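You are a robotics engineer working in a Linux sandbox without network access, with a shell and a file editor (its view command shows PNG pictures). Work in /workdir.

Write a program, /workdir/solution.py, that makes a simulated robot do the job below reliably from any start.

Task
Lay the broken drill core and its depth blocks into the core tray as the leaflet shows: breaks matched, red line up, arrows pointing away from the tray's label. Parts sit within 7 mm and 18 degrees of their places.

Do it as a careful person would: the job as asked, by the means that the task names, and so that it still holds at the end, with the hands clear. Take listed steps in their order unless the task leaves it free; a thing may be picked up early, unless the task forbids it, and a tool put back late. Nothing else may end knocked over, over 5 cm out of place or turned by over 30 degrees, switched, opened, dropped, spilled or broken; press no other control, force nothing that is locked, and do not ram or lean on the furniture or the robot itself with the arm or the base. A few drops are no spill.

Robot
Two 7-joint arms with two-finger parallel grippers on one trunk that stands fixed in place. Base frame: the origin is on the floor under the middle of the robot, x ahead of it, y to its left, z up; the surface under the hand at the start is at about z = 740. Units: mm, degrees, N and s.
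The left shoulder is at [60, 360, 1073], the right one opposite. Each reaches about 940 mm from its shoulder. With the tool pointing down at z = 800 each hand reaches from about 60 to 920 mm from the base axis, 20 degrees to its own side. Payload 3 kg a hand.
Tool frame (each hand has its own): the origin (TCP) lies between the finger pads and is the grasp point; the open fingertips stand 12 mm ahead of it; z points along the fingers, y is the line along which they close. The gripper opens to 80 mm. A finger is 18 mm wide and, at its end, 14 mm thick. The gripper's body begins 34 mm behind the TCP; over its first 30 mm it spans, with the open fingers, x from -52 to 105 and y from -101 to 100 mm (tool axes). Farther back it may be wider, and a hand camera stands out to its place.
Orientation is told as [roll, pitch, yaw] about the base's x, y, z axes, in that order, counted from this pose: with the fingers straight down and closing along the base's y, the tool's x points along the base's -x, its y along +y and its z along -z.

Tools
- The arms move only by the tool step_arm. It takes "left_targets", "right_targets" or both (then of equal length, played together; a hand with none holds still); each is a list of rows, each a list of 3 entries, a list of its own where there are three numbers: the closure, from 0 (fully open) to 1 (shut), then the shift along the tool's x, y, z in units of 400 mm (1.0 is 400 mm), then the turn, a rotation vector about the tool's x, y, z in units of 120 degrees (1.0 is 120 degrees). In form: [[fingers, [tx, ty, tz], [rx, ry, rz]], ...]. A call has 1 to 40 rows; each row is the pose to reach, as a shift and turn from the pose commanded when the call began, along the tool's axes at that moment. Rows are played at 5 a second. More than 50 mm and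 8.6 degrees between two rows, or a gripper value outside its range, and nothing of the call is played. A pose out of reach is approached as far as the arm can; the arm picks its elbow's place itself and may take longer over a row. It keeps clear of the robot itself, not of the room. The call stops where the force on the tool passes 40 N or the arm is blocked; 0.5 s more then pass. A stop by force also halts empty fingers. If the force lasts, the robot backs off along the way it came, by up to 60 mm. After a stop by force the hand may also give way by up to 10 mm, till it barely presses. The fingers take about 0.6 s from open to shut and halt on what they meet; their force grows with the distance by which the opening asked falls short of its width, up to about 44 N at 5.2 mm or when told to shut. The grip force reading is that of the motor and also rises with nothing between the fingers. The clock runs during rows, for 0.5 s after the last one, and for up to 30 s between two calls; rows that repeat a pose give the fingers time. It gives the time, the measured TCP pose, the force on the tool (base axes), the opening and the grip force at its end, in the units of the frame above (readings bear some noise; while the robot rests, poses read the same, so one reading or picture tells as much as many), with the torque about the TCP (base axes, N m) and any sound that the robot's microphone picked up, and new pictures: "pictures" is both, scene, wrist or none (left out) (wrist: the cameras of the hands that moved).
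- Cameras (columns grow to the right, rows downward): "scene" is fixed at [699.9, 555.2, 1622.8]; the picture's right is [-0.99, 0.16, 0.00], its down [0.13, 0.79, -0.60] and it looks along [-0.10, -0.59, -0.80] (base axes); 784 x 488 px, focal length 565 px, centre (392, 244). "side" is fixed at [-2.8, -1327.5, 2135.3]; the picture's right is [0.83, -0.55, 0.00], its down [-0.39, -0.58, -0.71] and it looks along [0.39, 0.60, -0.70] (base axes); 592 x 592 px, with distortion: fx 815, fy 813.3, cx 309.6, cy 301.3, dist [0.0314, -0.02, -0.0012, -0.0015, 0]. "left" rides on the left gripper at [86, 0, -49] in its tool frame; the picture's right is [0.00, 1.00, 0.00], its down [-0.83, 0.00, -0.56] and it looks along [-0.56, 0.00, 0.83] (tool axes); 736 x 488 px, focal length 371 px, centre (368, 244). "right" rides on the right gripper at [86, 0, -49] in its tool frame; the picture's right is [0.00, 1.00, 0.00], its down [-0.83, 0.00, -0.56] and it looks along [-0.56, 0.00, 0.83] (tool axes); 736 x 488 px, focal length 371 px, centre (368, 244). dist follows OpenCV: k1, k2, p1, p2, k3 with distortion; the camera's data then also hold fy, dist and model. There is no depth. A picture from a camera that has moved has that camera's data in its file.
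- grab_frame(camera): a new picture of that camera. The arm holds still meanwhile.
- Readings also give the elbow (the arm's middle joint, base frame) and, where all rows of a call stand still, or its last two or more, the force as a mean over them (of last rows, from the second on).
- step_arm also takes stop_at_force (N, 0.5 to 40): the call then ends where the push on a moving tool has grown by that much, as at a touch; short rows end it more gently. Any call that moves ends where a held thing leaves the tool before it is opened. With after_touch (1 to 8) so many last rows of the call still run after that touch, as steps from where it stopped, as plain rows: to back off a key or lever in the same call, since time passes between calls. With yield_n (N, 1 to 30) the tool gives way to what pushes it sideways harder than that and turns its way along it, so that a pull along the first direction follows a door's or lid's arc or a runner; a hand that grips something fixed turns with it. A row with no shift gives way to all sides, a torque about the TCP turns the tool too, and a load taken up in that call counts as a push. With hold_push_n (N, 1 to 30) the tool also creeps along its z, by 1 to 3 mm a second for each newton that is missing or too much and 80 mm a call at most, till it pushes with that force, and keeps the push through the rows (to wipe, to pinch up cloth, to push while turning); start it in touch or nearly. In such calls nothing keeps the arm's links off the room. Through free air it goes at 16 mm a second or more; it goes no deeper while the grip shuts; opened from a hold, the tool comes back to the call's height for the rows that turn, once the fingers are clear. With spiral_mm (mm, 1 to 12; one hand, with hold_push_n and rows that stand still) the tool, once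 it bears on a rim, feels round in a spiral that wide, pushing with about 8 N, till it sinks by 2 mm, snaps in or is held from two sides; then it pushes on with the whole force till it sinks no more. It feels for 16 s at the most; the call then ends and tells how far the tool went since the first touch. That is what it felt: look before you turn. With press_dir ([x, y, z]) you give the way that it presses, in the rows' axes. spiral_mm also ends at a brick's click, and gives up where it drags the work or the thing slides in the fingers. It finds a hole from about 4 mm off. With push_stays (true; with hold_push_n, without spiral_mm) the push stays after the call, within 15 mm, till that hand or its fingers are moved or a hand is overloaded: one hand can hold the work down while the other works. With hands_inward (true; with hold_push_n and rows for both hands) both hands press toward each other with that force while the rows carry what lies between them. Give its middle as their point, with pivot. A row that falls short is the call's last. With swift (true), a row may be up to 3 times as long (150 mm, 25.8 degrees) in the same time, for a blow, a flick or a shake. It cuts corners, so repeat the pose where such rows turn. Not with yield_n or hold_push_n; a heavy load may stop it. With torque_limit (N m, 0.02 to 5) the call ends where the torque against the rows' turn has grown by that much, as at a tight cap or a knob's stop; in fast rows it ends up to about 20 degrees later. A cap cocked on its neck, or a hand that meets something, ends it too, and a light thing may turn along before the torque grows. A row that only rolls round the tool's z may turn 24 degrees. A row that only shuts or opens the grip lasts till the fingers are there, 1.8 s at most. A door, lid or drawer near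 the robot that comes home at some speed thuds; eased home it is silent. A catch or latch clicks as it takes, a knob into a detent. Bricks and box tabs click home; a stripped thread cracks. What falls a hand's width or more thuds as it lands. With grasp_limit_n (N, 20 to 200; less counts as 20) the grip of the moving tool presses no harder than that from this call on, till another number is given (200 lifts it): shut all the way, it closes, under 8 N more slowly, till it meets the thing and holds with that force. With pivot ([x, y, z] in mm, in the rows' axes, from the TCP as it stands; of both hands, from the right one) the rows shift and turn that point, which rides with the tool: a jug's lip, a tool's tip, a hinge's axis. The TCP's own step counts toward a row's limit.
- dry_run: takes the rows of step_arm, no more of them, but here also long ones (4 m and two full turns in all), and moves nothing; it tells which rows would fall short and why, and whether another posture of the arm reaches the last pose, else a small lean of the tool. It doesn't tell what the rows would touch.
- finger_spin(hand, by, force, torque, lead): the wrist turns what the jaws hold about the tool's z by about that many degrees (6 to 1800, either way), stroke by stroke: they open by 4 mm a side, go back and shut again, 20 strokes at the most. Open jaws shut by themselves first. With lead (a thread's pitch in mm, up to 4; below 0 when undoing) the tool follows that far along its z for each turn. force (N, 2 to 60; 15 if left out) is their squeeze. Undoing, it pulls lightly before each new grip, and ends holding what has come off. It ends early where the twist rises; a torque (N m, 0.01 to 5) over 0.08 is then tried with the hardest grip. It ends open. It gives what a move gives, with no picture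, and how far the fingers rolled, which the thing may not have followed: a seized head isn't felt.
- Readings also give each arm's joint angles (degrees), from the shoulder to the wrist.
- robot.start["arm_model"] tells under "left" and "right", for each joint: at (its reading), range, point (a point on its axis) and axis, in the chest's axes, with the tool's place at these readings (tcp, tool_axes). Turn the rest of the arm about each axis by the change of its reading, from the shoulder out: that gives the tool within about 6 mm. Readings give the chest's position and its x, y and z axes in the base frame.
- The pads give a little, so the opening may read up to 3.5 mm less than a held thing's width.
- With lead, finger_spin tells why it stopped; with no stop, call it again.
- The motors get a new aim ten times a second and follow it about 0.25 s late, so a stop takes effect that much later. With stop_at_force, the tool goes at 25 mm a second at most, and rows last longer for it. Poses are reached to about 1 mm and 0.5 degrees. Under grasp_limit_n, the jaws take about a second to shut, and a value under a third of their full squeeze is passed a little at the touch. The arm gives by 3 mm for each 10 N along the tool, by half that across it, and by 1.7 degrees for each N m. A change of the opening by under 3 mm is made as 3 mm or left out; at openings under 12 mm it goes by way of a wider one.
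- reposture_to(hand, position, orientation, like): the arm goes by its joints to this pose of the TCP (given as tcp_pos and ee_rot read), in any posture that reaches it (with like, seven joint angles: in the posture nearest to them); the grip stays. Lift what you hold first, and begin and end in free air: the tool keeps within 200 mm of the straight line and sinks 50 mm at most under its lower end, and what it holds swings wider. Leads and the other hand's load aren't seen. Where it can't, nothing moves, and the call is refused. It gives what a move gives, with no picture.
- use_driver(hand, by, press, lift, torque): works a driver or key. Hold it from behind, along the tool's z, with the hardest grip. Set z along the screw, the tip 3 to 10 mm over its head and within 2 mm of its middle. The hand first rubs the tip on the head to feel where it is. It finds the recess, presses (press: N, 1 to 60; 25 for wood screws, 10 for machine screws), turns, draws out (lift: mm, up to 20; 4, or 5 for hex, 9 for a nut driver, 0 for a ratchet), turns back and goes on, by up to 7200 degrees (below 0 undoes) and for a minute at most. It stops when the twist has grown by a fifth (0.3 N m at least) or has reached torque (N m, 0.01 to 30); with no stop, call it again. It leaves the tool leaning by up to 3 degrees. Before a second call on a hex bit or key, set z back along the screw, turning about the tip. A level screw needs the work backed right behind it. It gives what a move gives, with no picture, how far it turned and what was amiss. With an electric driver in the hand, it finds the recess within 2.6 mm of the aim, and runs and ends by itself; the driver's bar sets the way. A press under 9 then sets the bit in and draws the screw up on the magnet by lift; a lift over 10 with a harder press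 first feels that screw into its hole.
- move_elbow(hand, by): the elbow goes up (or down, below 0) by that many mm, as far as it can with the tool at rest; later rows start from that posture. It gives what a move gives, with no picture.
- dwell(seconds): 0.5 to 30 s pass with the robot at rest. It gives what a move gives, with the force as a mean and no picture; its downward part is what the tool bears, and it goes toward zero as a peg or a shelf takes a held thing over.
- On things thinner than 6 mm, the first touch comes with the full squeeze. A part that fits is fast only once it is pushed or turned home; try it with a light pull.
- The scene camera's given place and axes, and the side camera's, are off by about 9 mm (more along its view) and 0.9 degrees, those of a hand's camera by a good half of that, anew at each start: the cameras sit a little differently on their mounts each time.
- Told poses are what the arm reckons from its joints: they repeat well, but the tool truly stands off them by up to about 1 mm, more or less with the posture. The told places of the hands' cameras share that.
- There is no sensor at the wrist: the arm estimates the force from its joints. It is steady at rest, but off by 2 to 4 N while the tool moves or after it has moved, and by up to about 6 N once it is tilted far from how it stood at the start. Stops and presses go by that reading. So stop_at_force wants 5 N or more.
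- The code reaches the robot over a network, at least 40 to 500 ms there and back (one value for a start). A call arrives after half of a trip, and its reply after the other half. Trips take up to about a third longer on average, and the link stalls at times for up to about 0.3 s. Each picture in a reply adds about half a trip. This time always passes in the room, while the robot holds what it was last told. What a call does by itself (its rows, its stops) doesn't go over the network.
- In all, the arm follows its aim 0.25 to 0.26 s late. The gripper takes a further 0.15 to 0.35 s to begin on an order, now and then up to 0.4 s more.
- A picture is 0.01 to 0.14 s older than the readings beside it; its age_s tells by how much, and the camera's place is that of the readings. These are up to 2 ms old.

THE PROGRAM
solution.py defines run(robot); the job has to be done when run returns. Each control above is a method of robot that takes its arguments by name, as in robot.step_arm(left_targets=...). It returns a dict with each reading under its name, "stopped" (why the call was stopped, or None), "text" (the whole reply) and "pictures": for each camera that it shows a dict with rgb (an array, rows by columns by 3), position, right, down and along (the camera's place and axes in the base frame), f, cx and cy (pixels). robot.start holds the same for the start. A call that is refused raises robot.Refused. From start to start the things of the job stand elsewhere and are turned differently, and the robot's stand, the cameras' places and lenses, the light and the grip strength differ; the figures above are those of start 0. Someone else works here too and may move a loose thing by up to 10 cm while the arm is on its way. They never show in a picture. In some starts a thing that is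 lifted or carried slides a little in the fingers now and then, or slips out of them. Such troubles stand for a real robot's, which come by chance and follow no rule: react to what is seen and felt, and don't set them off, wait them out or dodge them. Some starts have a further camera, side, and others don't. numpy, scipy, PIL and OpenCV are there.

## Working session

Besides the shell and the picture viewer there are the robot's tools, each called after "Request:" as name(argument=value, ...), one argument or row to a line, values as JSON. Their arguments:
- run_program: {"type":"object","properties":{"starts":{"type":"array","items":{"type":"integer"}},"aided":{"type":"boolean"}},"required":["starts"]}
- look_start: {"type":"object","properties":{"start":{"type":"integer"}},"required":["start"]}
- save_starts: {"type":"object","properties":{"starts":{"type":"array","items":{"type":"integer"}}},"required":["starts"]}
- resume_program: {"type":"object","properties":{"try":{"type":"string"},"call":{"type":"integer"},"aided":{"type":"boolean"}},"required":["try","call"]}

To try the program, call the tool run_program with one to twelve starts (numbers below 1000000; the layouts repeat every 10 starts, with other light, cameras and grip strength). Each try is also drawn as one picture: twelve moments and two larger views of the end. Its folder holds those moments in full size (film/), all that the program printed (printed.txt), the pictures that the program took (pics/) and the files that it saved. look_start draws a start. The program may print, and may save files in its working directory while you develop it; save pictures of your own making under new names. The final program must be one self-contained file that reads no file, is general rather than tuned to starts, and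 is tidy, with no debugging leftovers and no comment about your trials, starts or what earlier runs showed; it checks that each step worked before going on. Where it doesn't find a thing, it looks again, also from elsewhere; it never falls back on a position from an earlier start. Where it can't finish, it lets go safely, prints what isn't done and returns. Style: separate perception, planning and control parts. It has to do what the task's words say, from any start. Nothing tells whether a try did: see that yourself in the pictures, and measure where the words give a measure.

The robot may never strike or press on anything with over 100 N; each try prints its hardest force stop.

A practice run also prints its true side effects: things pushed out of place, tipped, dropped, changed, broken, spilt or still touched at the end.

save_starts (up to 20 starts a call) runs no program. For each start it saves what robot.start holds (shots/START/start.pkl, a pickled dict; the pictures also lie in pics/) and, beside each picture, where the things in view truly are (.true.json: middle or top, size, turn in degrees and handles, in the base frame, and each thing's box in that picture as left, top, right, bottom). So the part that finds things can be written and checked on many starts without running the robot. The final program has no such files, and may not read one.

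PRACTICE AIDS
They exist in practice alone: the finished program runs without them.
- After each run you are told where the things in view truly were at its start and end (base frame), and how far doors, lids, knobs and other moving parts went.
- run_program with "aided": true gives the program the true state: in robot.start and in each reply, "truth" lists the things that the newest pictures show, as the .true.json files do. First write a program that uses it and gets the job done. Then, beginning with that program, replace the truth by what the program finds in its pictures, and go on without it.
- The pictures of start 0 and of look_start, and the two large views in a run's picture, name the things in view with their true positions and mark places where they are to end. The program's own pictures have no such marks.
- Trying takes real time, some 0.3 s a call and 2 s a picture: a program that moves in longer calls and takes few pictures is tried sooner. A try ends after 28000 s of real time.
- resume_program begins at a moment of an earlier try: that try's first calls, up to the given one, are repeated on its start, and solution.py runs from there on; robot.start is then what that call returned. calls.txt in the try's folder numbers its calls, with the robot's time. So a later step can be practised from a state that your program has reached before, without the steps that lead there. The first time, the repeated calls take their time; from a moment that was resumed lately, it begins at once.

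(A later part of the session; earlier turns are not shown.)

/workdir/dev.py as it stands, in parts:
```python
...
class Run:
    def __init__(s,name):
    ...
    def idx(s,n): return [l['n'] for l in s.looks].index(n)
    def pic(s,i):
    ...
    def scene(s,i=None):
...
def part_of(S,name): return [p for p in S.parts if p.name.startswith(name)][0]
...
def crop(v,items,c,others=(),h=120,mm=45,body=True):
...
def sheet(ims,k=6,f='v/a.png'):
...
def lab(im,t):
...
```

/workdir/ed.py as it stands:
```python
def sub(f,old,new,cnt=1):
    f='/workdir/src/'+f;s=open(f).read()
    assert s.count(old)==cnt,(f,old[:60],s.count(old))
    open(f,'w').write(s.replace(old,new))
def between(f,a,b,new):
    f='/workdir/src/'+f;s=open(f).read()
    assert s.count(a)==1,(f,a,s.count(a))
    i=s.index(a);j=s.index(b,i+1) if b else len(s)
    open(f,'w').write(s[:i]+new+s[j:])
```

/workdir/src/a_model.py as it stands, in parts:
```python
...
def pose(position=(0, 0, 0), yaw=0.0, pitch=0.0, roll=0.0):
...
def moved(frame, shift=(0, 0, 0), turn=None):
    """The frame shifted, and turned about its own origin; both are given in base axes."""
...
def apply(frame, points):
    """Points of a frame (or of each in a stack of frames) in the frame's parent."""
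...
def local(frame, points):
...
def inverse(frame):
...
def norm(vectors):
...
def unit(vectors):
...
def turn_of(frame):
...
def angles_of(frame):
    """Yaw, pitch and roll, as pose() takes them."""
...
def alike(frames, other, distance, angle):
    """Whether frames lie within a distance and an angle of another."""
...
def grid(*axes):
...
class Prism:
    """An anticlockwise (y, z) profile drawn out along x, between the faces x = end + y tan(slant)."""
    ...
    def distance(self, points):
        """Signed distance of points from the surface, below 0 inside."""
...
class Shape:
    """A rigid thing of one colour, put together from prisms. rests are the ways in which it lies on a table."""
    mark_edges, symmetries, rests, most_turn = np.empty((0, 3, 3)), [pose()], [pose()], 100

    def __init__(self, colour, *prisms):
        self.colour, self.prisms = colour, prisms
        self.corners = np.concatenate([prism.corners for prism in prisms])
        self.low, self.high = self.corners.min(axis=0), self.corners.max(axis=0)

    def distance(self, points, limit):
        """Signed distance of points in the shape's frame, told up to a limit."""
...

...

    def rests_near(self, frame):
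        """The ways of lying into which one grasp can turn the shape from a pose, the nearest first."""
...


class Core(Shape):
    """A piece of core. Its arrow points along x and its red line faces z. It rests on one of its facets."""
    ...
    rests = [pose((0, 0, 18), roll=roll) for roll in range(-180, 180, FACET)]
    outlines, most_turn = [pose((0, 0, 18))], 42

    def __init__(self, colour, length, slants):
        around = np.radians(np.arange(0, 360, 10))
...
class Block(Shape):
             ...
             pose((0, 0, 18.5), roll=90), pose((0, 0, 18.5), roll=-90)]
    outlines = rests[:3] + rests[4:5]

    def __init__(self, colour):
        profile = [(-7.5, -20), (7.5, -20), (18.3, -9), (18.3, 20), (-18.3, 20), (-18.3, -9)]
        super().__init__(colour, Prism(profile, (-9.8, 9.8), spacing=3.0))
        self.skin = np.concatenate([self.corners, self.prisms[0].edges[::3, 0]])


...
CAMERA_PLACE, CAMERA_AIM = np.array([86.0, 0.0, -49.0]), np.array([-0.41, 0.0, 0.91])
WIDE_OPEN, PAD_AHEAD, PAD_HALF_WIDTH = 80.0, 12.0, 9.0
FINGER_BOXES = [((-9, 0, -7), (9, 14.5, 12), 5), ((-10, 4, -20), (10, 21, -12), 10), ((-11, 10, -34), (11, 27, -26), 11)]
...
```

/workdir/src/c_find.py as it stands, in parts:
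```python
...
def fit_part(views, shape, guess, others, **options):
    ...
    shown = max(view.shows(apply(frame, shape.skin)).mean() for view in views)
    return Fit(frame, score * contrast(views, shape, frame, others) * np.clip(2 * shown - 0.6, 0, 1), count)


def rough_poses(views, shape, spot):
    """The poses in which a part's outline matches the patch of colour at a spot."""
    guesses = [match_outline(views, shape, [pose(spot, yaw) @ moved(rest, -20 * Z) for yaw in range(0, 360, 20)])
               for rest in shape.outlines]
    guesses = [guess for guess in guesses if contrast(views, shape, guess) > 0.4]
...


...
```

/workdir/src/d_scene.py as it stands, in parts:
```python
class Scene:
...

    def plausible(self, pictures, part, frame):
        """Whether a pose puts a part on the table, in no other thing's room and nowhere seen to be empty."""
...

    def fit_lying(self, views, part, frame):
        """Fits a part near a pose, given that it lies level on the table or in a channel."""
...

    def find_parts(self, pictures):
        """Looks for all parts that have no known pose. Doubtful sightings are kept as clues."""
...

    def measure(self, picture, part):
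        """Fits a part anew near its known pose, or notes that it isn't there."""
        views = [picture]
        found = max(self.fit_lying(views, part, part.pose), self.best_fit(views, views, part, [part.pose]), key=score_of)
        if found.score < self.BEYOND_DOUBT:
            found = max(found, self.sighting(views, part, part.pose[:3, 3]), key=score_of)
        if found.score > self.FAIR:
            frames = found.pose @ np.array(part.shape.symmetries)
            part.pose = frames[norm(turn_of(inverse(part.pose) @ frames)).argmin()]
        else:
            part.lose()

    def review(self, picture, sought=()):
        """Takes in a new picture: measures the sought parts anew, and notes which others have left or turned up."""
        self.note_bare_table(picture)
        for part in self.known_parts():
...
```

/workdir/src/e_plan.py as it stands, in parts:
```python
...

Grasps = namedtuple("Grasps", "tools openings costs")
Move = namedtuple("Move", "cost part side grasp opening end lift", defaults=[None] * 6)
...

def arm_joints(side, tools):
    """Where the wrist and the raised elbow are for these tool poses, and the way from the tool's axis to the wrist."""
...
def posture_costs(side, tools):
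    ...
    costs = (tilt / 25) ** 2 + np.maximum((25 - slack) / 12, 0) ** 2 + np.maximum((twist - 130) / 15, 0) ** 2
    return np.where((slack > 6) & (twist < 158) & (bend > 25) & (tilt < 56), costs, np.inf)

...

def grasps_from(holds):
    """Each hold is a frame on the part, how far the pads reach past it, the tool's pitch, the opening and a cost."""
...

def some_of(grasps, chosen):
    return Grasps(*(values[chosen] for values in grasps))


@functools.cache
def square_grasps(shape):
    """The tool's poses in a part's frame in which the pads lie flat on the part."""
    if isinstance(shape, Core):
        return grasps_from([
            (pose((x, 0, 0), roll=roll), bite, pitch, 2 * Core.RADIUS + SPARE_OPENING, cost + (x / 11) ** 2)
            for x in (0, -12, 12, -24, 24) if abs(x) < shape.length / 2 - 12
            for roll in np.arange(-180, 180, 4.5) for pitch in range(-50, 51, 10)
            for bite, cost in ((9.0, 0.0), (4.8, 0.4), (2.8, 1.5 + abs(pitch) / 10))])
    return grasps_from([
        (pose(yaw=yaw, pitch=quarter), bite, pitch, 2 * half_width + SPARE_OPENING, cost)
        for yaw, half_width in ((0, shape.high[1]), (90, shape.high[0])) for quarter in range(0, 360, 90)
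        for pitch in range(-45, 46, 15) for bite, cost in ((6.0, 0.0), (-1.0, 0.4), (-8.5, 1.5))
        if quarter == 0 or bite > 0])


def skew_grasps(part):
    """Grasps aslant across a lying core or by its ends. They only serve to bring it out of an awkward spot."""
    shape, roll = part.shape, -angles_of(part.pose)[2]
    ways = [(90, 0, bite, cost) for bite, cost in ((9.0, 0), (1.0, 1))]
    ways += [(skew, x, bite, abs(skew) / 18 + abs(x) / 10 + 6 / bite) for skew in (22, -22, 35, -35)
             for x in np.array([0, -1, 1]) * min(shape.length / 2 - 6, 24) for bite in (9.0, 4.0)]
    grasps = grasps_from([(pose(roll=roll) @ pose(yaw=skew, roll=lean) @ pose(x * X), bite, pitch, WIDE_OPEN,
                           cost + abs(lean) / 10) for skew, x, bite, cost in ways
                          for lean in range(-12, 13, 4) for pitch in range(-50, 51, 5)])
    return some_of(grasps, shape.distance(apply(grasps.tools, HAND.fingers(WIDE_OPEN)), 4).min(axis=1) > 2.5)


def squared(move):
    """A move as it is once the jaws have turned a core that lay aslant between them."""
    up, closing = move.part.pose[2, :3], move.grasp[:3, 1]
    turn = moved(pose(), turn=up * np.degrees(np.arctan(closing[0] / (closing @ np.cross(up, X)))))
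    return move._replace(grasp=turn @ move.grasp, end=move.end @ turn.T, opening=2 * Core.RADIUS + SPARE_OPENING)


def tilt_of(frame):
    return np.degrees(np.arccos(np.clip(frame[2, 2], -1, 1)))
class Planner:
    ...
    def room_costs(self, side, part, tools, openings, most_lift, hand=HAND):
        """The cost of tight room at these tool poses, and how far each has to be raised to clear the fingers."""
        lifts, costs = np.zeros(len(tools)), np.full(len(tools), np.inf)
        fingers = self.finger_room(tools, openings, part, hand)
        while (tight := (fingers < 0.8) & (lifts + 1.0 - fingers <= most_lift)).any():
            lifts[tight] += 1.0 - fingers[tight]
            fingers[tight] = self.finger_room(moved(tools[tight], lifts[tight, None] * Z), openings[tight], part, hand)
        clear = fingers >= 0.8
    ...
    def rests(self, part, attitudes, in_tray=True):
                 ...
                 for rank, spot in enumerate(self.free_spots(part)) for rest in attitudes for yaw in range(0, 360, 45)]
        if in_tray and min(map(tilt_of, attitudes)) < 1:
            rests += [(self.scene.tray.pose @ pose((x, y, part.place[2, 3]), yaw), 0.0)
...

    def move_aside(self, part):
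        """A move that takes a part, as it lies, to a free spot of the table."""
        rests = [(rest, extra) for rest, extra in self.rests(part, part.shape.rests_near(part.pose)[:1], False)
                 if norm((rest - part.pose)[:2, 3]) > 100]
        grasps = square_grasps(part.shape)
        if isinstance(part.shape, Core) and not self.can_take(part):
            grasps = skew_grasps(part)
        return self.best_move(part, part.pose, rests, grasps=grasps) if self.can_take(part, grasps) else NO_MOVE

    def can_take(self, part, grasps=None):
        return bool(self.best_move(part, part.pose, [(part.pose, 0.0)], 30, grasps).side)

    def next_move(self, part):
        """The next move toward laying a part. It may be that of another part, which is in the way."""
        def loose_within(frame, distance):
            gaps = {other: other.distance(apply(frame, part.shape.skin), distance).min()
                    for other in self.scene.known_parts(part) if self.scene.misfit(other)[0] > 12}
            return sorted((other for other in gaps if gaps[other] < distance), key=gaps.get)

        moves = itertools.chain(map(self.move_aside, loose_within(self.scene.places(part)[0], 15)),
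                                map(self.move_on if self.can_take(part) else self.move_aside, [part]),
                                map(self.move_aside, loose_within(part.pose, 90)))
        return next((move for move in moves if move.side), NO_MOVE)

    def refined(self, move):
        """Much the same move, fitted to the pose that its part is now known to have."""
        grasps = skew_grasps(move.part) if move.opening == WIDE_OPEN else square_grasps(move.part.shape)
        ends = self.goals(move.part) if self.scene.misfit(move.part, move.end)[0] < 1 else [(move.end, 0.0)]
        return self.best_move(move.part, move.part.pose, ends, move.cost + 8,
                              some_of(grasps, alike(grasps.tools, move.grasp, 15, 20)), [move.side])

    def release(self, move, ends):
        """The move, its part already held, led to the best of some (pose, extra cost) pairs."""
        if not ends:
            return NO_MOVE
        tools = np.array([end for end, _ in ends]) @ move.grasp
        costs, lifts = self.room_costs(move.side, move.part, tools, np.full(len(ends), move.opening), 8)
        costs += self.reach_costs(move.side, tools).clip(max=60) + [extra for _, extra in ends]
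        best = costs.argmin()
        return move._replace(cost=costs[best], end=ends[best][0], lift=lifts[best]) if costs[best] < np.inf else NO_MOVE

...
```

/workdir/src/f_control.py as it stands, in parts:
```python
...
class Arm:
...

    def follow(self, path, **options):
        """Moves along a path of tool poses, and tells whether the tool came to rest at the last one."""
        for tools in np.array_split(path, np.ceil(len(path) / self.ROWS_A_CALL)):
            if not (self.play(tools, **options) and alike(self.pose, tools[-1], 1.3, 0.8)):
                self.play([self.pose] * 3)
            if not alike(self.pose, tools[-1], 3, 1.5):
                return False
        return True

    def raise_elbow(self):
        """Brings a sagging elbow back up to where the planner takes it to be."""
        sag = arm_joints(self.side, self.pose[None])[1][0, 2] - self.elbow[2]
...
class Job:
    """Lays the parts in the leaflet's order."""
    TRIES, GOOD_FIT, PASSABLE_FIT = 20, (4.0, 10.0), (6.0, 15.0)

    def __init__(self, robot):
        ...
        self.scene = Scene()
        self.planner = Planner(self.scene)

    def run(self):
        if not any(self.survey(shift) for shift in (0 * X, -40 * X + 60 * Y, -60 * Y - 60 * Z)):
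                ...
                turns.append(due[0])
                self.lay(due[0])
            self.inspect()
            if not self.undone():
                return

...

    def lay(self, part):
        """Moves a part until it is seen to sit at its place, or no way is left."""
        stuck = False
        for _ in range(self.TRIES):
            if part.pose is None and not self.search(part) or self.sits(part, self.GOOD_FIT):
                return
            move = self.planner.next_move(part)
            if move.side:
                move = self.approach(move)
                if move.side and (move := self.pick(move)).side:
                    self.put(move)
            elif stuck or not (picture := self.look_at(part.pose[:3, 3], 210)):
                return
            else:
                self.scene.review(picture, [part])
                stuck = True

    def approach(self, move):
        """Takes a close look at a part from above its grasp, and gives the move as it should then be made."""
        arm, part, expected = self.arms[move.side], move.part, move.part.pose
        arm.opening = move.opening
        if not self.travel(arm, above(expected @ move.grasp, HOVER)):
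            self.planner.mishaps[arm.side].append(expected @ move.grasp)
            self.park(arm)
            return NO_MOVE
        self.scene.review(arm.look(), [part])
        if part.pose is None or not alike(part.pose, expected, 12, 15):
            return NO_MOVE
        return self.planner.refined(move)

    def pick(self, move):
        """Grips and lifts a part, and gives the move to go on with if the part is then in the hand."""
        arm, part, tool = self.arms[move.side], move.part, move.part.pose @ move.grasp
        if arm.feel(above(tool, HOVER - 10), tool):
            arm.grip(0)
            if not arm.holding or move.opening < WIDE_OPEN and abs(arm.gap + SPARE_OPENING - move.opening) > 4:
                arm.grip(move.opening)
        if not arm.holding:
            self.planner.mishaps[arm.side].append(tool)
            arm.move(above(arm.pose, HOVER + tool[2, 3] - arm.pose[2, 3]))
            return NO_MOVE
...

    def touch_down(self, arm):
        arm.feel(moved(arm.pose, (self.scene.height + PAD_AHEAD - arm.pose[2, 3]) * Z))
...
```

View /workdir/v/a.png

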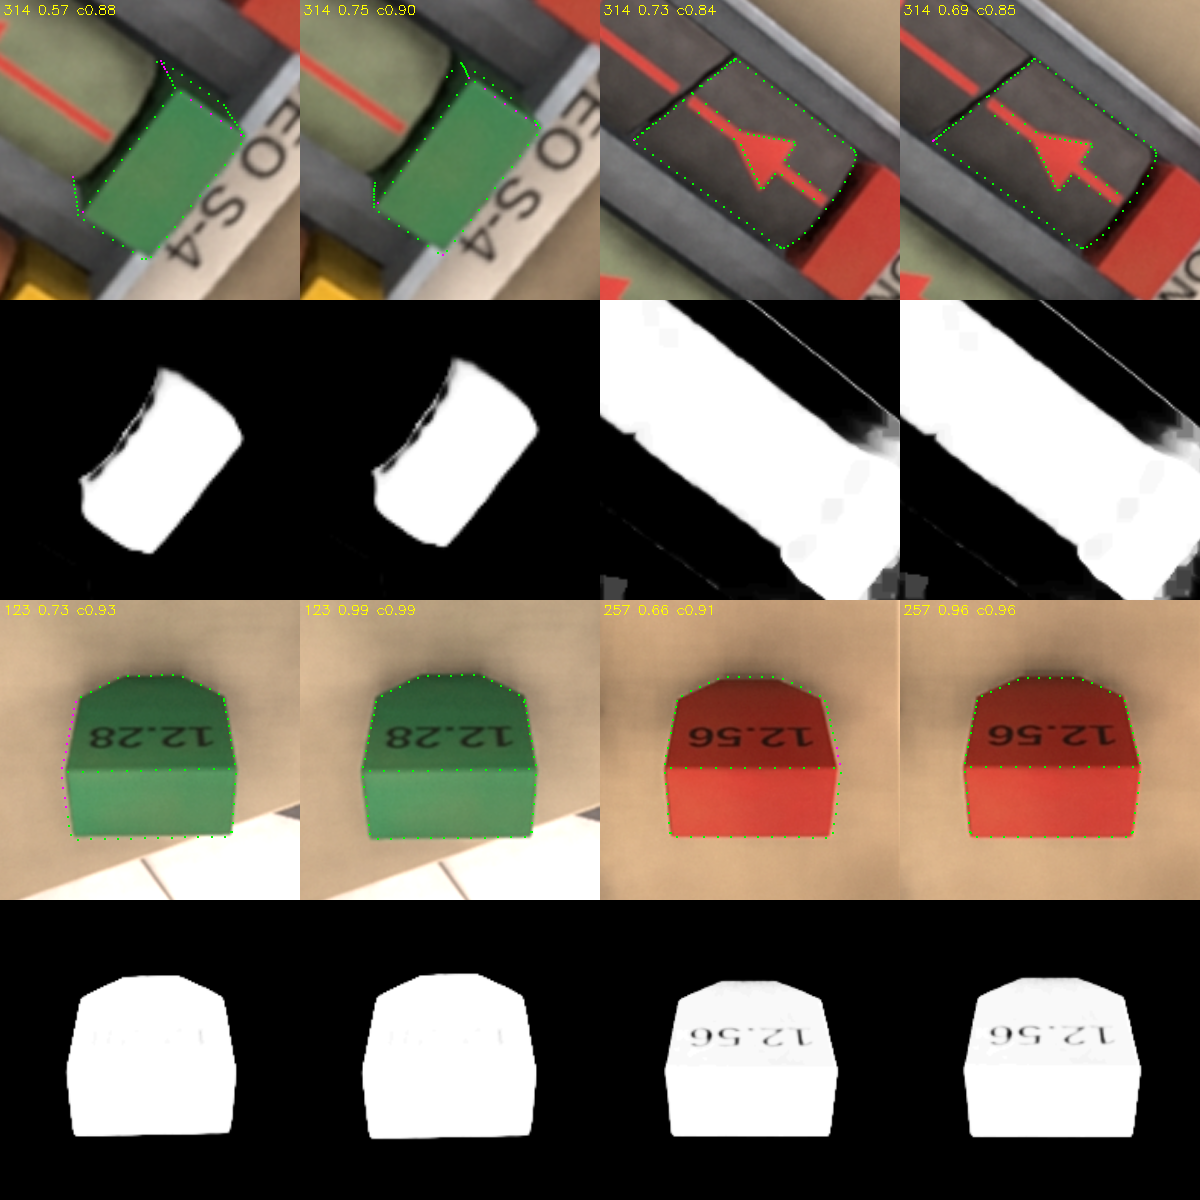

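```bash
cd /workdir && cp -r src src_bak1 && python - <<'E'
from ed import *
# ---- model
sub('a_model.py','''    """A rigid thing of one colour, put together from prisms. rests are the ways in which it lies on a table."""
''','''    """A rigid thing of one colour, put together from prisms.

    rests are the ways in which a part lies on a table, and outlines those among them that look different.
    leanings sample the ways in which it may lie when something props it up.
    """
''')
sub('a_model.py','''    outlines, most_turn = [pose((0, 0, 18))], 42
''','''    outlines, most_turn = [pose((0, 0, 18))], 42
    leanings = [pose((0, 0, z), pitch=pitch) for z, pitch in ((50, 0), (34, 25), (38, 50), (34, 80))]
''')
sub('a_model.py','''    outlines = rests[:3] + rests[4:5]
''','''    outlines = rests[:3] + rests[4:5]
    leanings = [pose((0, 0, 26), 0, pitch, roll) for pitch in (0, 30, -30, 60, -60)
                for roll in range(0, 181, max(abs(pitch), 36))] + [pose((0, 0, 50), pitch=90)]
''')
sub('a_model.py','''        profile = [(-7.5, -20), (7.5, -20), (18.3, -9), (18.3, 20), (-18.3, 20), (-18.3, -9)]
        super().__init__(colour, Prism(profile, (-9.8, 9.8), spacing=3.0))
''','''        profile = [(-7.3, -20), (7.3, -20), (18, -9), (18, 19.7), (-18, 19.7), (-18, -9)]
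        super().__init__(colour, Prism(profile, (-9.8, 9.8), spacing=3.0))
''')
# ---- find
sub('c_find.py','''def rough_poses(views, shape, spot):
    """The poses in which a part's outline matches the patch of colour at a spot."""
    guesses = [match_outline(views, shape, [pose(spot, yaw) @ moved(rest, -20 * Z) for yaw in range(0, 360, 20)])
               for rest in shape.outlines]''','''def print_seen(picture, shape, frame):
    """How plainly a block shows its four digits where it should, from 0 to 1."""
    eye = unit(local(frame, picture.eye))
    points = grid([np.sign(eye[0]) * shape.high[0]], np.arange(-13.5, 14), [2.5, 6.5, 8, 9.5, 11, 12.5, 16.5])
    levels = sample(picture.colours()[..., 2], picture.project(apply(frame, points))).reshape(4, 7, -1).mean(axis=1)
    darkness = np.minimum(levels[:, 0], levels[:, -1]) - levels[:, 1:-1].mean(axis=1)
    return np.clip(darkness.min() / 0.08, 0, 1) * (abs(eye[0]) > 0.2)


def rough_poses(views, shape, spot, attitudes):
    """The poses in which a part's outline matches the patch of colour at a spot."""
    guesses = [match_outline(views, shape, [pose(spot, yaw) @ moved(rest, -20 * Z) for yaw in range(0, 360, 20)])
               for rest in attitudes]''')
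# ---- scene
between('d_scene.py','    def fit_lying(','    def find_parts(','''    def let_down(self, shape, frame, eye):
        """A level pose, slid along the line of sight until the shape bears on the table, a rack or the tray."""
        ray, floor = (eye - frame[:3, 3]) / (eye[2] - frame[2, 3]), self.height + self.floor_under(frame)
        skin = apply(frame, shape.skin)
        shifts = (floor - apply(frame, shape.corners)[:, 2].min() + np.arange(16)[:, None]) * ray
        depths = -np.min([board.distance(skin + shifts[:, None], 1) for board in self.boards()], axis=(0, 2))
        return moved(frame, shifts[np.argmax(depths < 1.5)])

    def fit_lying(self, views, part, frame):
        """Fits a part near a pose, given that it lies level."""
        rest, rolls = part.shape.rests_near(frame)[0], isinstance(part.shape, Core)
        yaw, _, roll = angles_of(frame @ inverse(rest))
        level = pose(frame[:3, 3], yaw, 0, roll * rolls) @ moved(rest, -rest[:3, 3])
        found = fit_part(views, part.shape, self.let_down(part.shape, level, views[0].eye), self.things(part),
                         reaches=(3, 1.5, 1), slack=(8, 8, 0.05, 15 if rolls else 0.2, 0.2, 15), axes=pose(yaw=yaw))
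        return found._replace(score=found.score * self.LIKELIER)

    def weighed(self, views, shape, found):
        """A fit with its score weighed by how usual its pose is, and by whether the part's print confirms it."""
        if isinstance(shape, Core):
            oddness = all(unit(local(found.pose, view.eye))[2] < 0.2 for view in views) + abs(found.pose[2, 0])
        else:
            oddness = 2 * ((found.pose[2, 2] < 0.95) - max(print_seen(view, shape, found.pose) for view in views))
        return found._replace(score=found.score / self.LIKELIER ** oddness)

    def best_fit(self, pictures, views, part, guesses):
        """The best plausible fit of a part to some of the pictures, from any of some rough poses."""
        fits = []
        for guess in guesses:
            free = fit_part(views, part.shape, guess, self.things(part))
            if free.score > 0.1:
                lying = self.fit_lying(views, part, free.pose)
                if alike(free.pose, lying.pose, 15, np.degrees(7 / norm(part.shape.high))):
                    afloat = free.pose[2, 3] > lying.pose[2, 3] + 3
                    free = Fit(free.pose if afloat else lying.pose, free.score / self.LIKELIER ** (2 * afloat), 0)
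                fits += [lying, free]
        return max((self.weighed(views, part.shape, found) for found in fits
                    if self.plausible(pictures, part, found.pose)), key=score_of, default=NO_FIT)

    def sighting(self, pictures, part, spot):
        """The best fit of a part to the patch of colour at a spot."""
        def best_of(attitudes):
            return self.best_fit(pictures, views, part, rough_poses(views, part.shape, spot, attitudes))

        found, views = NO_FIT, None
        for _ in range(2):
            spot = np.r_[spot[:2], self.height + 20]
            if views != (views := best_views(pictures, part.shape, spot)):
                found = best_of(part.shape.outlines)
                if found.score < self.BEYOND_DOUBT and self.gap_to_things(part, spot[None], 35) < 35:
                    found = max(found, best_of(part.shape.leanings), key=score_of)
            if found.score > self.DOUBTFUL:
                spot = found.pose[:3, 3]
        return found

''')
between('d_scene.py','    def plausible(','    def let_down(','''    def gap_to_things(self, part, points, limit):
        return min(thing.distance(points, limit).min() for thing in self.solids(part))

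    def plausible(self, pictures, part, frame):
        """Whether a pose puts a part on the table, in no other thing's room and nowhere seen to be empty."""
        body = apply(frame, 0.6 * part.shape.skin)
        return (self.over_table(frame) and 0 < body[:, 2].min() - self.height < 60
                and self.gap_to_things(part, body, 1) > 0
                and all(seen_through(picture, part.shape, frame) < 0.3 for picture in pictures))

''')
between('d_scene.py','    def measure(','    def review(','''    def measure(self, picture, part):
        """Fits a part anew near its known pose, or notes that it isn't there."""
        views = [picture]
        found = max(self.weighed(views, part.shape, self.fit_lying(views, part, part.pose)),
                    self.best_fit(views, views, part, [part.pose]), key=score_of)
        if found.score < self.BEYOND_DOUBT:
            found = max(found, self.sighting(views, part, part.pose[:3, 3]), key=score_of)
        frames = found.pose @ np.array(part.shape.symmetries)
        frame = frames[norm(turn_of(inverse(part.pose) @ frames)).argmin()]
        if found.score > (self.DOUBTFUL if alike(frame, part.pose, 4, 8) else self.FAIR):
            part.pose = frame
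        else:
            part.lose()

''')
sub('c_find.py','''    return Fit(frame, score * contrast(views, shape, frame, others) * np.clip(2 * shown - 0.6, 0, 1), count)''',
'''    return Fit(frame, score * max(contrast(views, shape, frame, others), 0) * np.clip(2 * shown - 0.6, 0, 1), count)''')
E
cat > t26.py <<'E'
from dev import *
ims=[]
for name,part,lo,hi in(('015_start15','yellow',61,335),('015_start11','red',270,320)):
    R=Run(name)
    for i,l in enumerate(R.looks):
        if not lo<l['n']<hi: continue
        S=R.scene(i);p=part_of(S,part);t=l['truth'].get(p.name)
        if not t or any(l['scene']['held']): continue
        v=R.pic(i);c=np.array(t['centre'])
        if not v.shows(c+22*np.array([X,-X,Y,-Y])).all() or unit(v.eye-c)[2]<.6: continue
        p.pose=None
        t0=time.time();f=S.sighting([v],p,c);t1=time.time()
        print(name,l['n'],'d %.0f'%norm(v.eye-c),'%.2f'%f.score,'%.1fs'%(t1-t0),f.pose[2,:3].round(1),(f.pose[:3,3]-c).round(),print_seen(v,p.shape,f.pose))
        ims.append(lab(crop(v,[(p.shape,f.pose)],c,S.things(p),100,body=False),'%d %.2f'%(l['n'],f.score)))
sheet(ims[:36])
E
python t26.py
```

```text
015_start15 64 d 197 0.84 1.0s [-0.9  0.3  0.4] [-0.  0.  3.] 1.0
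015_start15 66 d 234 0.83 1.0s [-0.9  0.3  0.4] [-0.  0.  1.] 1.0
015_start15 68 d 199 0.80 1.0s [-0.9  0.3  0.4] [-0.  1.  2.] 1.0
015_start15 70 d 319 0.86 1.0s [-0.9  0.3  0.4] [-1.  1.  3.] 1.0
015_start15 73 d 314 0.76 1.1s [-0.9  0.3  0.4] [-0. -1.  6.] 0.7716298
015_start15 75 d 412 0.71 1.0s [-0.9  0.3  0.3] [-2. -4.  6.] 0.53458214
015_start15 95 d 234 0.84 1.0s [-0.9  0.3  0.4] [-2. -0.  3.] 1.0
015_start15 97 d 199 0.89 1.1s [-0.9  0.3  0.4] [-0.  1.  2.] 1.0
015_start15 100 d 319 0.82 1.1s [-0.9  0.3  0.4] [-1.  1.  3.] 1.0
015_start15 103 d 316 0.75 1.1s [ 0.9 -0.2  0.4] [0. 1. 0.] 0.9826362
015_start15 105 d 411 0.76 1.1s [-0.9  0.2  0.5] [ 0.  2. -1.] 1.0
015_start15 215 d 148 0.73 1.2s [-0.8  0.4  0.4] [-1. -0.  3.] 1.0
015_start15 224 d 139 0.88 1.2s [-0.9  0.3  0.4] [-0.  1.  1.] 1.0
015_start15 236 d 165 0.83 1.2s [-0.9  0.3  0.3] [0. 0. 1.] 1.0
015_start15 254 d 148 0.92 1.3s [-0.9  0.3  0.4] [-1.  1.  1.] 1.0
015_start15 328 d 134 0.75 1.3s [-0.9  0.3  0.4] [-2. -0.  2.] 1.0
015_start11 276 d 204 0.85 0.3s [-1. -0.  0.] [ 1.  0. -2.] 1.0
015_start11 303 d 204 0.80 1.3s [-1.  0.  0.] [-0.  0. -0.] 0.9645581
015_start11 305 d 197 0.82 1.3s [-1. -0.  0.] [ 1. -0. -1.] 0.8862734
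```

```bash
cd /workdir && python - <<'E'
from ed import *
sub('a_model.py','[(-7.3, -20), (7.3, -20), (18, -9), (18, 19.7), (-18, 19.7), (-18, -9)]','[(-7.4, -20), (7.4, -20), (18.1, -9), (18.1, 19.9), (-18.1, 19.9), (-18.1, -9)]')
sub('a_model.py','WIDE_OPEN, PAD_AHEAD, PAD_HALF_WIDTH = 80.0, 12.0, 9.0','WIDE_OPEN, PAD_AHEAD, PAD_HALF_WIDTH, PALM_BEHIND = 80.0, 12.0, 9.0, 34.0')
between('e_plan.py','Grasps = namedtuple','def arm_joints','''HOVER, SPARE_OPENING, SKEW_OPENING = 55.0, 8.0, 52.0
Grasps = namedtuple("Grasps", "tools openings costs")


class Move(namedtuple("Move", "cost part side grasp opening end lift", defaults=[None] * 6)):
    """One hold of a part. grasp is the tool's pose in the part's frame; the part is let go at end, raised by lift."""

    @property
    def skew(self):
        return self.opening >= SKEW_OPENING


NO_MOVE = Move(np.inf)


''')
sub('e_plan.py','''    return np.where((slack > 6) & (twist < 158) & (bend > 25) & (tilt < 56), costs, np.inf)''',
'''    off_trunk = (slack < 470) & (tools[:, 0, 3] > np.interp(tools[:, 2, 3], (900, 1000), (400, 280)))
    return np.where(off_trunk & (slack > 6) & (twist < 158) & (bend > 25) & (tilt < 56), costs, np.inf)''')
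between('e_plan.py','def grasps_from(','def squared(','''def some_of(grasps, chosen):
    return Grasps(*(values[chosen] for values in grasps))


def grasps_from(shape, holds):
    """Each hold is a frame on the part, how far the pads reach past it, the tool's pitch, the opening and a cost."""
    tools = np.array([frame @ pose((0, 0, pad_depth(pitch) - bite), 0, pitch) @ tool_pose((0, 0, 0), flip)
                      for frame, bite, pitch, _, _ in holds for flip in (0, 180)])
    behind = (tools[:, :3, 2] * tools[:, :3, 3]).sum(axis=1) - (tools[:, :3, 2] @ shape.corners.T).min(axis=1)
    return some_of(Grasps(tools, *np.repeat([hold[3:] for hold in holds], 2, axis=0).T), behind < PALM_BEHIND - 1)


@functools.cache
def square_grasps(shape):
    """The tool's poses in a part's frame in which the pads lie flat on the part."""
    if isinstance(shape, Core):
        return grasps_from(shape, [
            (pose((x, 0, 0), roll=roll), bite, pitch, 2 * Core.RADIUS + SPARE_OPENING, cost + (x / 11) ** 2)
            for x in (0, -12, 12, -24, 24) if abs(x) < shape.length / 2 - 12
            for roll in np.arange(-180, 180, 4.5) for pitch in range(-50, 51, 10)
            for bite, cost in ((9.0, 0.0), (4.8, 0.4), (2.8, 1.5 + abs(pitch) / 10))])
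    return grasps_from(shape, [
        (pose(yaw=yaw, pitch=quarter), bite, pitch, 2 * half_width + SPARE_OPENING, cost)
        for yaw, half_width in ((0, shape.high[1]), (90, shape.high[0])) for quarter in range(0, 360, 90)
        for pitch in range(-45, 46, 15) for bite, cost in ((6.0, 0.0), (0.0, 0.4), (-8.5, 1.5))
        if quarter == 0 or bite >= 0])


def skew_grasps(part):
    """Grasps aslant across a part as it lies, or by a core's ends. They serve to bring it out of an awkward spot."""
    shape, (_, slope, roll) = part.shape, angles_of(part.pose)
    if isinstance(shape, Core):
        ways = [(90, 0, 9.0, 0), (90, 0, 1.0, 1), (0, 0, -2.0, 8)]
        ways += [(skew, x, bite, abs(skew) / 18 + abs(x) / 10 + 6 / bite) for skew in (22, -22, 35, -35)
                 for x in np.array([0, -1, 1]) * min(shape.length / 2 - 6, 24) for bite in (9.0, 4.0)]
        level = pose(roll=-roll)
    else:
        level = pose(pitch=slope, roll=roll).T
        ways = [(skew, 0, bite, 12 * (1 - np.abs(level @ pose(yaw=skew))[:, 1].max()) - bite / 4)
                for skew in range(0, 180, 15) for bite in (6.0, 1.0, -4.0)]
    grasps = grasps_from(shape, [
        (level @ pose(yaw=skew, roll=lean) @ pose(x * X), bite, pitch, WIDE_OPEN, cost + abs(lean) / 10)
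        for skew, x, bite, cost in ways for lean in range(-12, 13, 4) for pitch in range(-50, 51, 5)])
    gaps = np.concatenate([shape.distance(apply(tools, HAND.fingers(WIDE_OPEN)), 20).min(axis=1)
                           for tools in np.array_split(grasps.tools, 20)])
    return some_of(grasps._replace(openings=np.clip(WIDE_OPEN - 2 * (gaps - 6), SKEW_OPENING, WIDE_OPEN)), gaps > 2.5)


''')
sub('e_plan.py','''        lifts, costs = np.zeros(len(tools)), np.full(len(tools), np.inf)
        fingers = self.finger_room(tools, openings, part, hand)
''','''        lifts, costs = np.zeros(len(tools)), np.full(len(tools), np.inf)
        fingers = self.finger_room(tools, openings, part, hand)
        if (wide := openings >= SKEW_OPENING).any():
            fingers[wide] = np.minimum(fingers[wide], self.finger_room(tools[wide], 0.6 * openings[wide], part, hand))
''')
sub('e_plan.py','if in_tray and min(map(tilt_of, attitudes)) < 1:','if in_tray and any(tilt_of(rest) < 1 for rest in attitudes):')
between('e_plan.py','    def move_aside(','    def release(','''    def move_aside(self, part):
        """A move that takes a part, much as it lies, to a free spot of the table."""
        def to_table(grasps, attitude):
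            rests = [(rest, extra) for rest, extra in self.rests(part, [attitude], False)
                     if norm((rest - part.pose)[:2, 3]) > 100]
            return self.best_move(part, part.pose, rests, grasps=grasps) if self.can_take(part, grasps) else NO_MOVE

        attitude = part.shape.rests_near(part.pose)[0]
        if (move := to_table(square_grasps(part.shape), attitude)).side:
            return move
        if isinstance(part.shape, Block):
            attitude = pose((0, 0, 0), 0, *angles_of(part.pose)[1:])
            attitude[2, 3] = -apply(attitude, part.shape.corners)[:, 2].min()
        return to_table(skew_grasps(part), attitude)

    def can_take(self, part, grasps=None):
        return bool(self.best_move(part, part.pose, [(part.pose, 0.0)], 30, grasps).side)

    def next_move(self, part):
        """The next move toward laying a part. It may be that of another part, which is in the way."""
        def loose_within(frame, distance):
            gaps = {other: other.distance(apply(frame, part.shape.skin), 100).min()
                    for other in self.scene.known_parts(part) if self.scene.misfit(other)[0] > 12}
            return sorted((other for other in gaps if gaps[other] < distance), key=gaps.get)

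        def moves():
            yield from map(self.move_aside, loose_within(place, 15))
            if loose_within(place, -3):
                return
            if takeable := self.can_take(part):
                yield self.move_on(part)
            if not takeable or self.scene.gap_to_things(part, apply(part.pose, part.shape.skin), 5) < 5:
                yield self.move_aside(part)
            yield from map(self.move_aside, loose_within(part.pose, 90))

        place = self.scene.places(part)[0]
        return next((move for move in moves() if move.side), NO_MOVE)

    def refined(self, move):
        """Much the same move, fitted to the pose that its part is now known to have."""
        grasps = skew_grasps(move.part) if move.skew else square_grasps(move.part.shape)
        ends = self.goals(move.part) if self.scene.misfit(move.part, move.end)[0] < 1 else [(move.end, 0.0)]
        return self.best_move(move.part, move.part.pose, ends, move.cost + 8,
                              some_of(grasps, alike(grasps.tools, move.grasp, 15, 20)), [move.side])

''')
# ---- control
between('f_control.py','    def follow(','    def raise_elbow','''    def follow(self, path, **options):
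        """Moves along a path of tool poses, and tells whether the tool came to rest at the last one."""
        for tools in np.array_split(path, np.ceil(len(path) / self.ROWS_A_CALL)):
            leeway = 3 + norm((tools[-1] - self.pose)[:3, 3]) / 100
            if not (self.play(tools, **options) and alike(self.pose, tools[-1], 1.3, 0.8)):
                self.play([self.pose] * 3)
            if not alike(self.pose, tools[-1], leeway, leeway / 2):
                return False
        return True

''')
sub('f_control.py','TRIES, GOOD_FIT, PASSABLE_FIT = 20, (4.0, 10.0), (6.0, 15.0)','TRIES, SETBACKS, GOOD_FIT, PASSABLE_FIT = 24, 3, (4.0, 10.0), (6.0, 15.0)')
sub('f_control.py','''        self.planner = Planner(self.scene)
''','''        self.planner = Planner(self.scene)
        self.tray_disturbed = False
''')
sub('f_control.py','''                self.lay(due[0])
''','''                self.lay(due[0])
                if self.tray_disturbed:
                    self.inspect()
''')
between('f_control.py','    def lay(','    def touch_down(','''    def lay(self, part):
        """Moves a part until it is seen to sit at its place, or no way is left."""
        setbacks = 0
        for _ in range(self.TRIES):
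            if setbacks == self.SETBACKS or not self.search(part) or self.sits(part, self.GOOD_FIT):
                return
            move = self.planner.next_move(part)
            blocked = not move.side
            if move.side and (move := self.approach(move)).side and (move := self.pick(move)).side:
                blocked = not self.put(move) and move.part.pose is not None
            if blocked:
                setbacks += 1
                self.inspect()
                if part.pose is not None and (picture := self.look_at(part.pose[:3, 3], 210)):
                    self.scene.review(picture, [part])

    def approach(self, move):
        """Takes a close look at a part from above its grasp, and gives the move as it should then be made."""
        arm, part, expected = self.arms[move.side], move.part, move.part.pose
        arm.opening = move.opening
        if arrived := self.travel(arm, above(expected @ move.grasp, HOVER)):
            self.scene.review(arm.look(), [part])
        else:
            self.park(arm)
        if not arrived or part.pose is None:
            self.planner.mishaps[arm.side].append(expected @ move.grasp)
        elif alike(part.pose, expected, 12, 15) and not self.sits(part, self.GOOD_FIT):
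            return self.planner.refined(move)
        return NO_MOVE

    def pick(self, move):
        """Grips and lifts a part, and gives the move to go on with if the part is then in the hand."""
        arm, part, tool = self.arms[move.side], move.part, move.part.pose @ move.grasp
        arm.opening = move.opening
        if arm.feel(above(tool, HOVER - 10), tool):
            arm.grip(0)
            if not arm.holding or not move.skew and abs(arm.gap + SPARE_OPENING - move.opening) > 4:
                arm.grip(move.opening)
        if not arm.holding:
            self.planner.mishaps[arm.side].append(tool)
            arm.move(above(arm.pose, HOVER + tool[2, 3] - arm.pose[2, 3]))
            return NO_MOVE
        if move.skew and isinstance(part.shape, Core) and arm.gap < 2 * Core.RADIUS + 2:
            move = squared(move)
        arm.move(moved(arm.pose, 15 * Z), moved(arm.pose, HOVER * Z))
        return move if self.still_held(arm, part) else NO_MOVE

    def still_held(self, arm, part):
        """Whether a part is in the hand. If it has slipped out, it is to be looked for under the hand."""
        part.clues = [arm.pose] + (part.clues[:1] if part.held else [])
        part.pose, part.held = None, arm.holding
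        if not part.held:
            arm.opening = WIDE_OPEN
            self.tray_disturbed |= self.scene.tray.distance(arm.pose[None, :3, 3], 200)[0] < 200
        return part.held

    def put(self, move):
        """Lets the held part go at the move's end, or else at some free spot. Tells whether it got to its end."""
        arm, part = self.arms[move.side], move.part
        to_place, diverted = self.scene.misfit(part, move.end)[0] < 1, False
        for attempt in range(5):
            hover = moved(move.end @ move.grasp, HOVER * Z)
            arrived = self.travel(arm, hover, apply(inverse(move.grasp), part.shape.skin))
            picture = arm.look()
            if not self.still_held(arm, part):
                return False
            if not move.skew:
                move = move._replace(grasp=self.scene.measure_grasp(picture, part, arm.pose, move.grasp))
            picture.cover(apply(arm.pose @ inverse(move.grasp), 1.1 * part.shape.corners))
            self.scene.check_tray(picture)
            self.scene.review(picture)
            ends = self.planner.goals(part, np.arange(-6, 6.1, 1.5)) if to_place else [(move.end, 0.0)]
            ready = self.planner.release(move, [pair for pair in ends if alike(pair[0], move.end, 15, 30)])
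            if arrived and ready.side and self.lower(arm, ready):
                self.let_go(arm, ready)
                return not diverted
            if not self.still_held(arm, part):
                return False
            self.planner.mishaps[arm.side].append(move.end @ move.grasp)
            if attempt or not ready.side:
                spare = self.planner.release(move, self.planner.rests(part, part.shape.rests_near(move.end), False))
                if spare.side:
                    move, to_place, diverted = spare, False, True
        self.touch_down(arm)
        self.let_go(arm, move)
        return False

    def lower(self, arm, move):
        """Brings the held part down clear of its neighbours, and then up against them."""
        tool = moved(move.end @ move.grasp, max(move.lift, 0.5) * Z)
        entry = moved(tool, self.planner.entry(move.part, move.end) + 2 * Z)
        arm.feel(moved(entry, (HOVER - 10) * Z), entry, moved(tool, 2 * Z), tool)
        if alike(arm.pose, tool, 10 if move.skew else 4, 3) or alike(arm.pose, entry, 3, 3):
            return True
        arm.move(moved(arm.pose, (HOVER + tool[2, 3] - arm.pose[2, 3]) * Z))
        return False

''')
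E
cat > src/chaos.py <<'E'


_rng=np.random.default_rng(int(time.time()*1000)%2**31)
_go=Job.go
def _chaos(self,arm,goal,load=None):
    if load is not None and arm.holding and _rng.random()<CHAOS and _S.setdefault('drops',0)<10:
        path=self.planner.route(arm.side,arm.pose,goal,max(arm.opening,arm.gap),load)
        if path is not None and len(path)>4:
            _S['drops']+=1
            k=_rng.integers(max(1,len(path)-12),len(path)-1)
            if arm.follow(path[:k+1]):
                arm.opening=min(arm.gap+6,80);arm.play(path[k:k+4]);arm.grip(0);log('  CHAOS drop',_t(arm.pose))
            return False
    return _go(self,arm,goal,load)
CHAOS=0.4
Job.go=_chaos
E
sed -i 's/==900/==1100/' src/debug.py; cat mk.sh; python t17.py; python - <<'E'
from dev import *
for name,part,n in(('015_start15','yellow',64),('015_start15','yellow',328),('015_start11','red',276),('015_start11','red',303)):
    R=Run(name);i=R.idx(n);S=R.scene(i);p=part_of(S,part);p.pose=None;S.find_parts([R.pic(i)]);P=Planner(S)
    for f in (P.next_move,P.move_aside,lambda p:P.best_move(p,p.pose,[(p.pose,0)],30,skew_grasps(p))):
        t=time.time();m=f(p);print(name,n,m.cost,m.side,m.opening,m.side and (S.misfit(p,m.end),split(m.side,p.pose@m.grasp),split(m.side,m.end@m.grasp)),'%.1fs'%(time.time()-t))
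E
```

```text
#!/usr/bin/env bash
cd /workdir; cat src/[a-z]_*.py "$@" > solution.py; python -m pyflakes solution.py 2>/dev/null | head; python -c "import ast;ast.parse(open('solution.py').read())"; wc -l solution.py
20.3 right 78.21393277171956 1.1s [ 16.59 -11.59   5.65] [ 934.16 -357.57  763.52   29.59  -40.31 -143.72] [7.65] [7.43] 17.436194793159366 True [ 0.  1. -0.] [20.25  0.02  5.61] True
19.9 right 78.03152093812952 0.7s [ 16.36 -11.91   5.64] [ 933.32 -356.99  763.51   27.94  -41.61 -140.91] [10.28] [6.03] 16.987199796250348 True [-0.    1.    0.07] [20.25 -0.37  5.6 ] True
19.7 right 77.82934418001331 0.8s [ 16.16 -12.18  10.63] [ 932.68 -358.89  768.49   27.28  -42.05 -141.81] [12.73] [6.86] 16.769299602014883 True [-0.    1.    0.07] [20.25 -0.7  10.59] True
18.1 right 68.97288574570693 0.7s [17.93 -9.64 10.65] [ 931.9  -359.6   768.52   27.7   -37.03 -126.47] [8.56] [14.91] 15.464986064322575 True [-0.    0.98  0.2 ] [20.25 -2.21 10.62] True
19.8 right 77.82934418001331 0.7s [ 16.16 -12.18  10.63] [ 933.12 -357.75  768.49   28.01  -41.56 -140.81] [11.69] [6.91] 16.873200847446714 True [-0.    1.    0.07] [20.25 -0.7  10.59] True
20.6 right 78.21393277171956 0.7s [ 16.59 -11.59   5.65] [ 934.04 -355.62  763.52   29.84  -40.13 -143.37] [7.56] [5.9] 17.703472759710206 True [ 0.  1. -0.] [20.25  0.02  5.61] True
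21.0 right 77.89756158992488 0.7s [ 16.59 -11.57  10.65] [ 935.33 -357.17  768.52   28.94  -40.78 -144.64] [8.69] [5.99] 18.125147545697928 True [ 0.  1. -0.] [20.25  0.04 10.61] True
20.2 right 78.21393277171956 0.7s [ 16.59 -11.59   5.65] [ 933.43 -357.18  763.52   29.44  -40.42 -143.93] [8.49] [6.82] 17.296116997474545 True [ 0.  1. -0.] [20.25  0.02  5.61] True
015_start15 64 35.211899499992214 right 53.62265334757458 ((np.float64(266.39682836987066), np.float64(92.01415891537292)), array([ 645.9 , -143.35,  772.25,   -9.71,   -4.65,  -42.46]), array([ 555.64, -272.36,  765.64,    9.88,    4.28,  135.35])) 0.8s
015_start15 64 35.211899499992214 right 53.62265334757458 ((np.float64(266.39682836987066), np.float64(92.01415891537292)), array([ 645.9 , -143.35,  772.25,   -9.71,   -4.65,  -42.46]), array([ 555.64, -272.36,  765.64,    9.88,    4.28,  135.35])) 0.8s
015_start15 64 0.14670490372366884 left 53.62265334757458 ((np.float64(129.91732590202827), np.float64(93.4259105712107)), array([ 645.9 , -143.35,  772.25,   -9.71,   -4.65,  -42.46]), array([ 645.9 , -143.35,  772.25,   -9.71,   -4.65,  -42.46])) 0.5s
015_start15 328 37.22089479611337 right 56.57703706891793 ((np.float64(266.1415340152923), np.float64(90.24058733612054)), array([ 644.62, -143.23,  772.31,    6.4 ,   -0.14,   50.02]), array([ 556.33, -272.33,  764.87,    6.36,   -0.72,   44.83])) 0.8s
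015_start15 328 37.22089479611337 right 56.57703706891793 ((np.float64(266.1415340152923), np.float64(90.24058733612054)), array([ 644.62, -143.23,  772.31,    6.4 ,   -0.14,   50.02]), array([ 556.33, -272.33,  764.87,    6.36,   -0.72,   44.83])) 0.8s
015_start15 328 -0.05780732774575071 right 56.57703706891793 ((np.float64(130.88274499668833), np.float64(93.32669647695938)), array([ 644.62, -143.23,  772.31,    6.4 ,   -0.14,   50.02]), array([ 644.62, -143.23,  772.31,    6.4 ,   -0.14,   50.02])) 0.5s
015_start11 276 47.448279526134385 left 44.2 ((np.float64(271.3498856763486), np.float64(119.9657581158558)), array([706.75,  56.07, 774.79,  -0.  ,   0.  , -89.36]), array([ 604.  , -168.  ,  761.99,    0.  ,   -0.  ,    0.  ])) 1.9s
015_start11 276 47.448279526134385 left 44.2 ((np.float64(271.3498856763486), np.float64(119.9657581158558)), array([706.75,  56.07, 774.79,  -0.  ,   0.  , -89.36]), array([ 604.  , -168.  ,  761.99,    0.  ,   -0.  ,    0.  ])) 0.1s
015_start11 276 1.048750830667187 left 52.0 ((np.float64(26.79189388964578), np.float64(90.01105852610007)), array([706.75,  56.07, 778.79,   0.  ,  -0.  , -89.87]), array([706.75,  56.07, 778.79,   0.  ,  -0.  , -89.87])) 0.6s
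015_start11 303 47.448279500248724 left 44.2 ((np.float64(145.88580353142558), np.float64(119.99216923768994)), array([706.13,  56.28, 775.79,  -0.  ,   0.  , -89.8 ]), array([ 596.  ,  176.  ,  761.99,    0.  ,   -0.  , -180.  ])) 1.6s
015_start11 303 47.448279500248724 left 44.2 ((np.float64(145.88580353142558), np.float64(119.99216923768994)), array([706.13,  56.28, 775.79,  -0.  ,   0.  , -89.8 ]), array([ 596.  ,  176.  ,  761.99,    0.  ,   -0.  , -180.  ])) 0.1s
015_start11 303 0.1805609509859023 left 52.0 ((np.float64(26.64185648575306), np.float64(90.01264717881648)), array([706.13,  56.28, 776.17,   9.94,   1.05, -83.96]), array([706.13,  56.28, 776.17,   9.94,   1.05, -83.96])) 0.5s
```

```bash
cd /workdir && ./mk.sh src/debug.py src/chaos.py
```

```text
1827 solution.py
```

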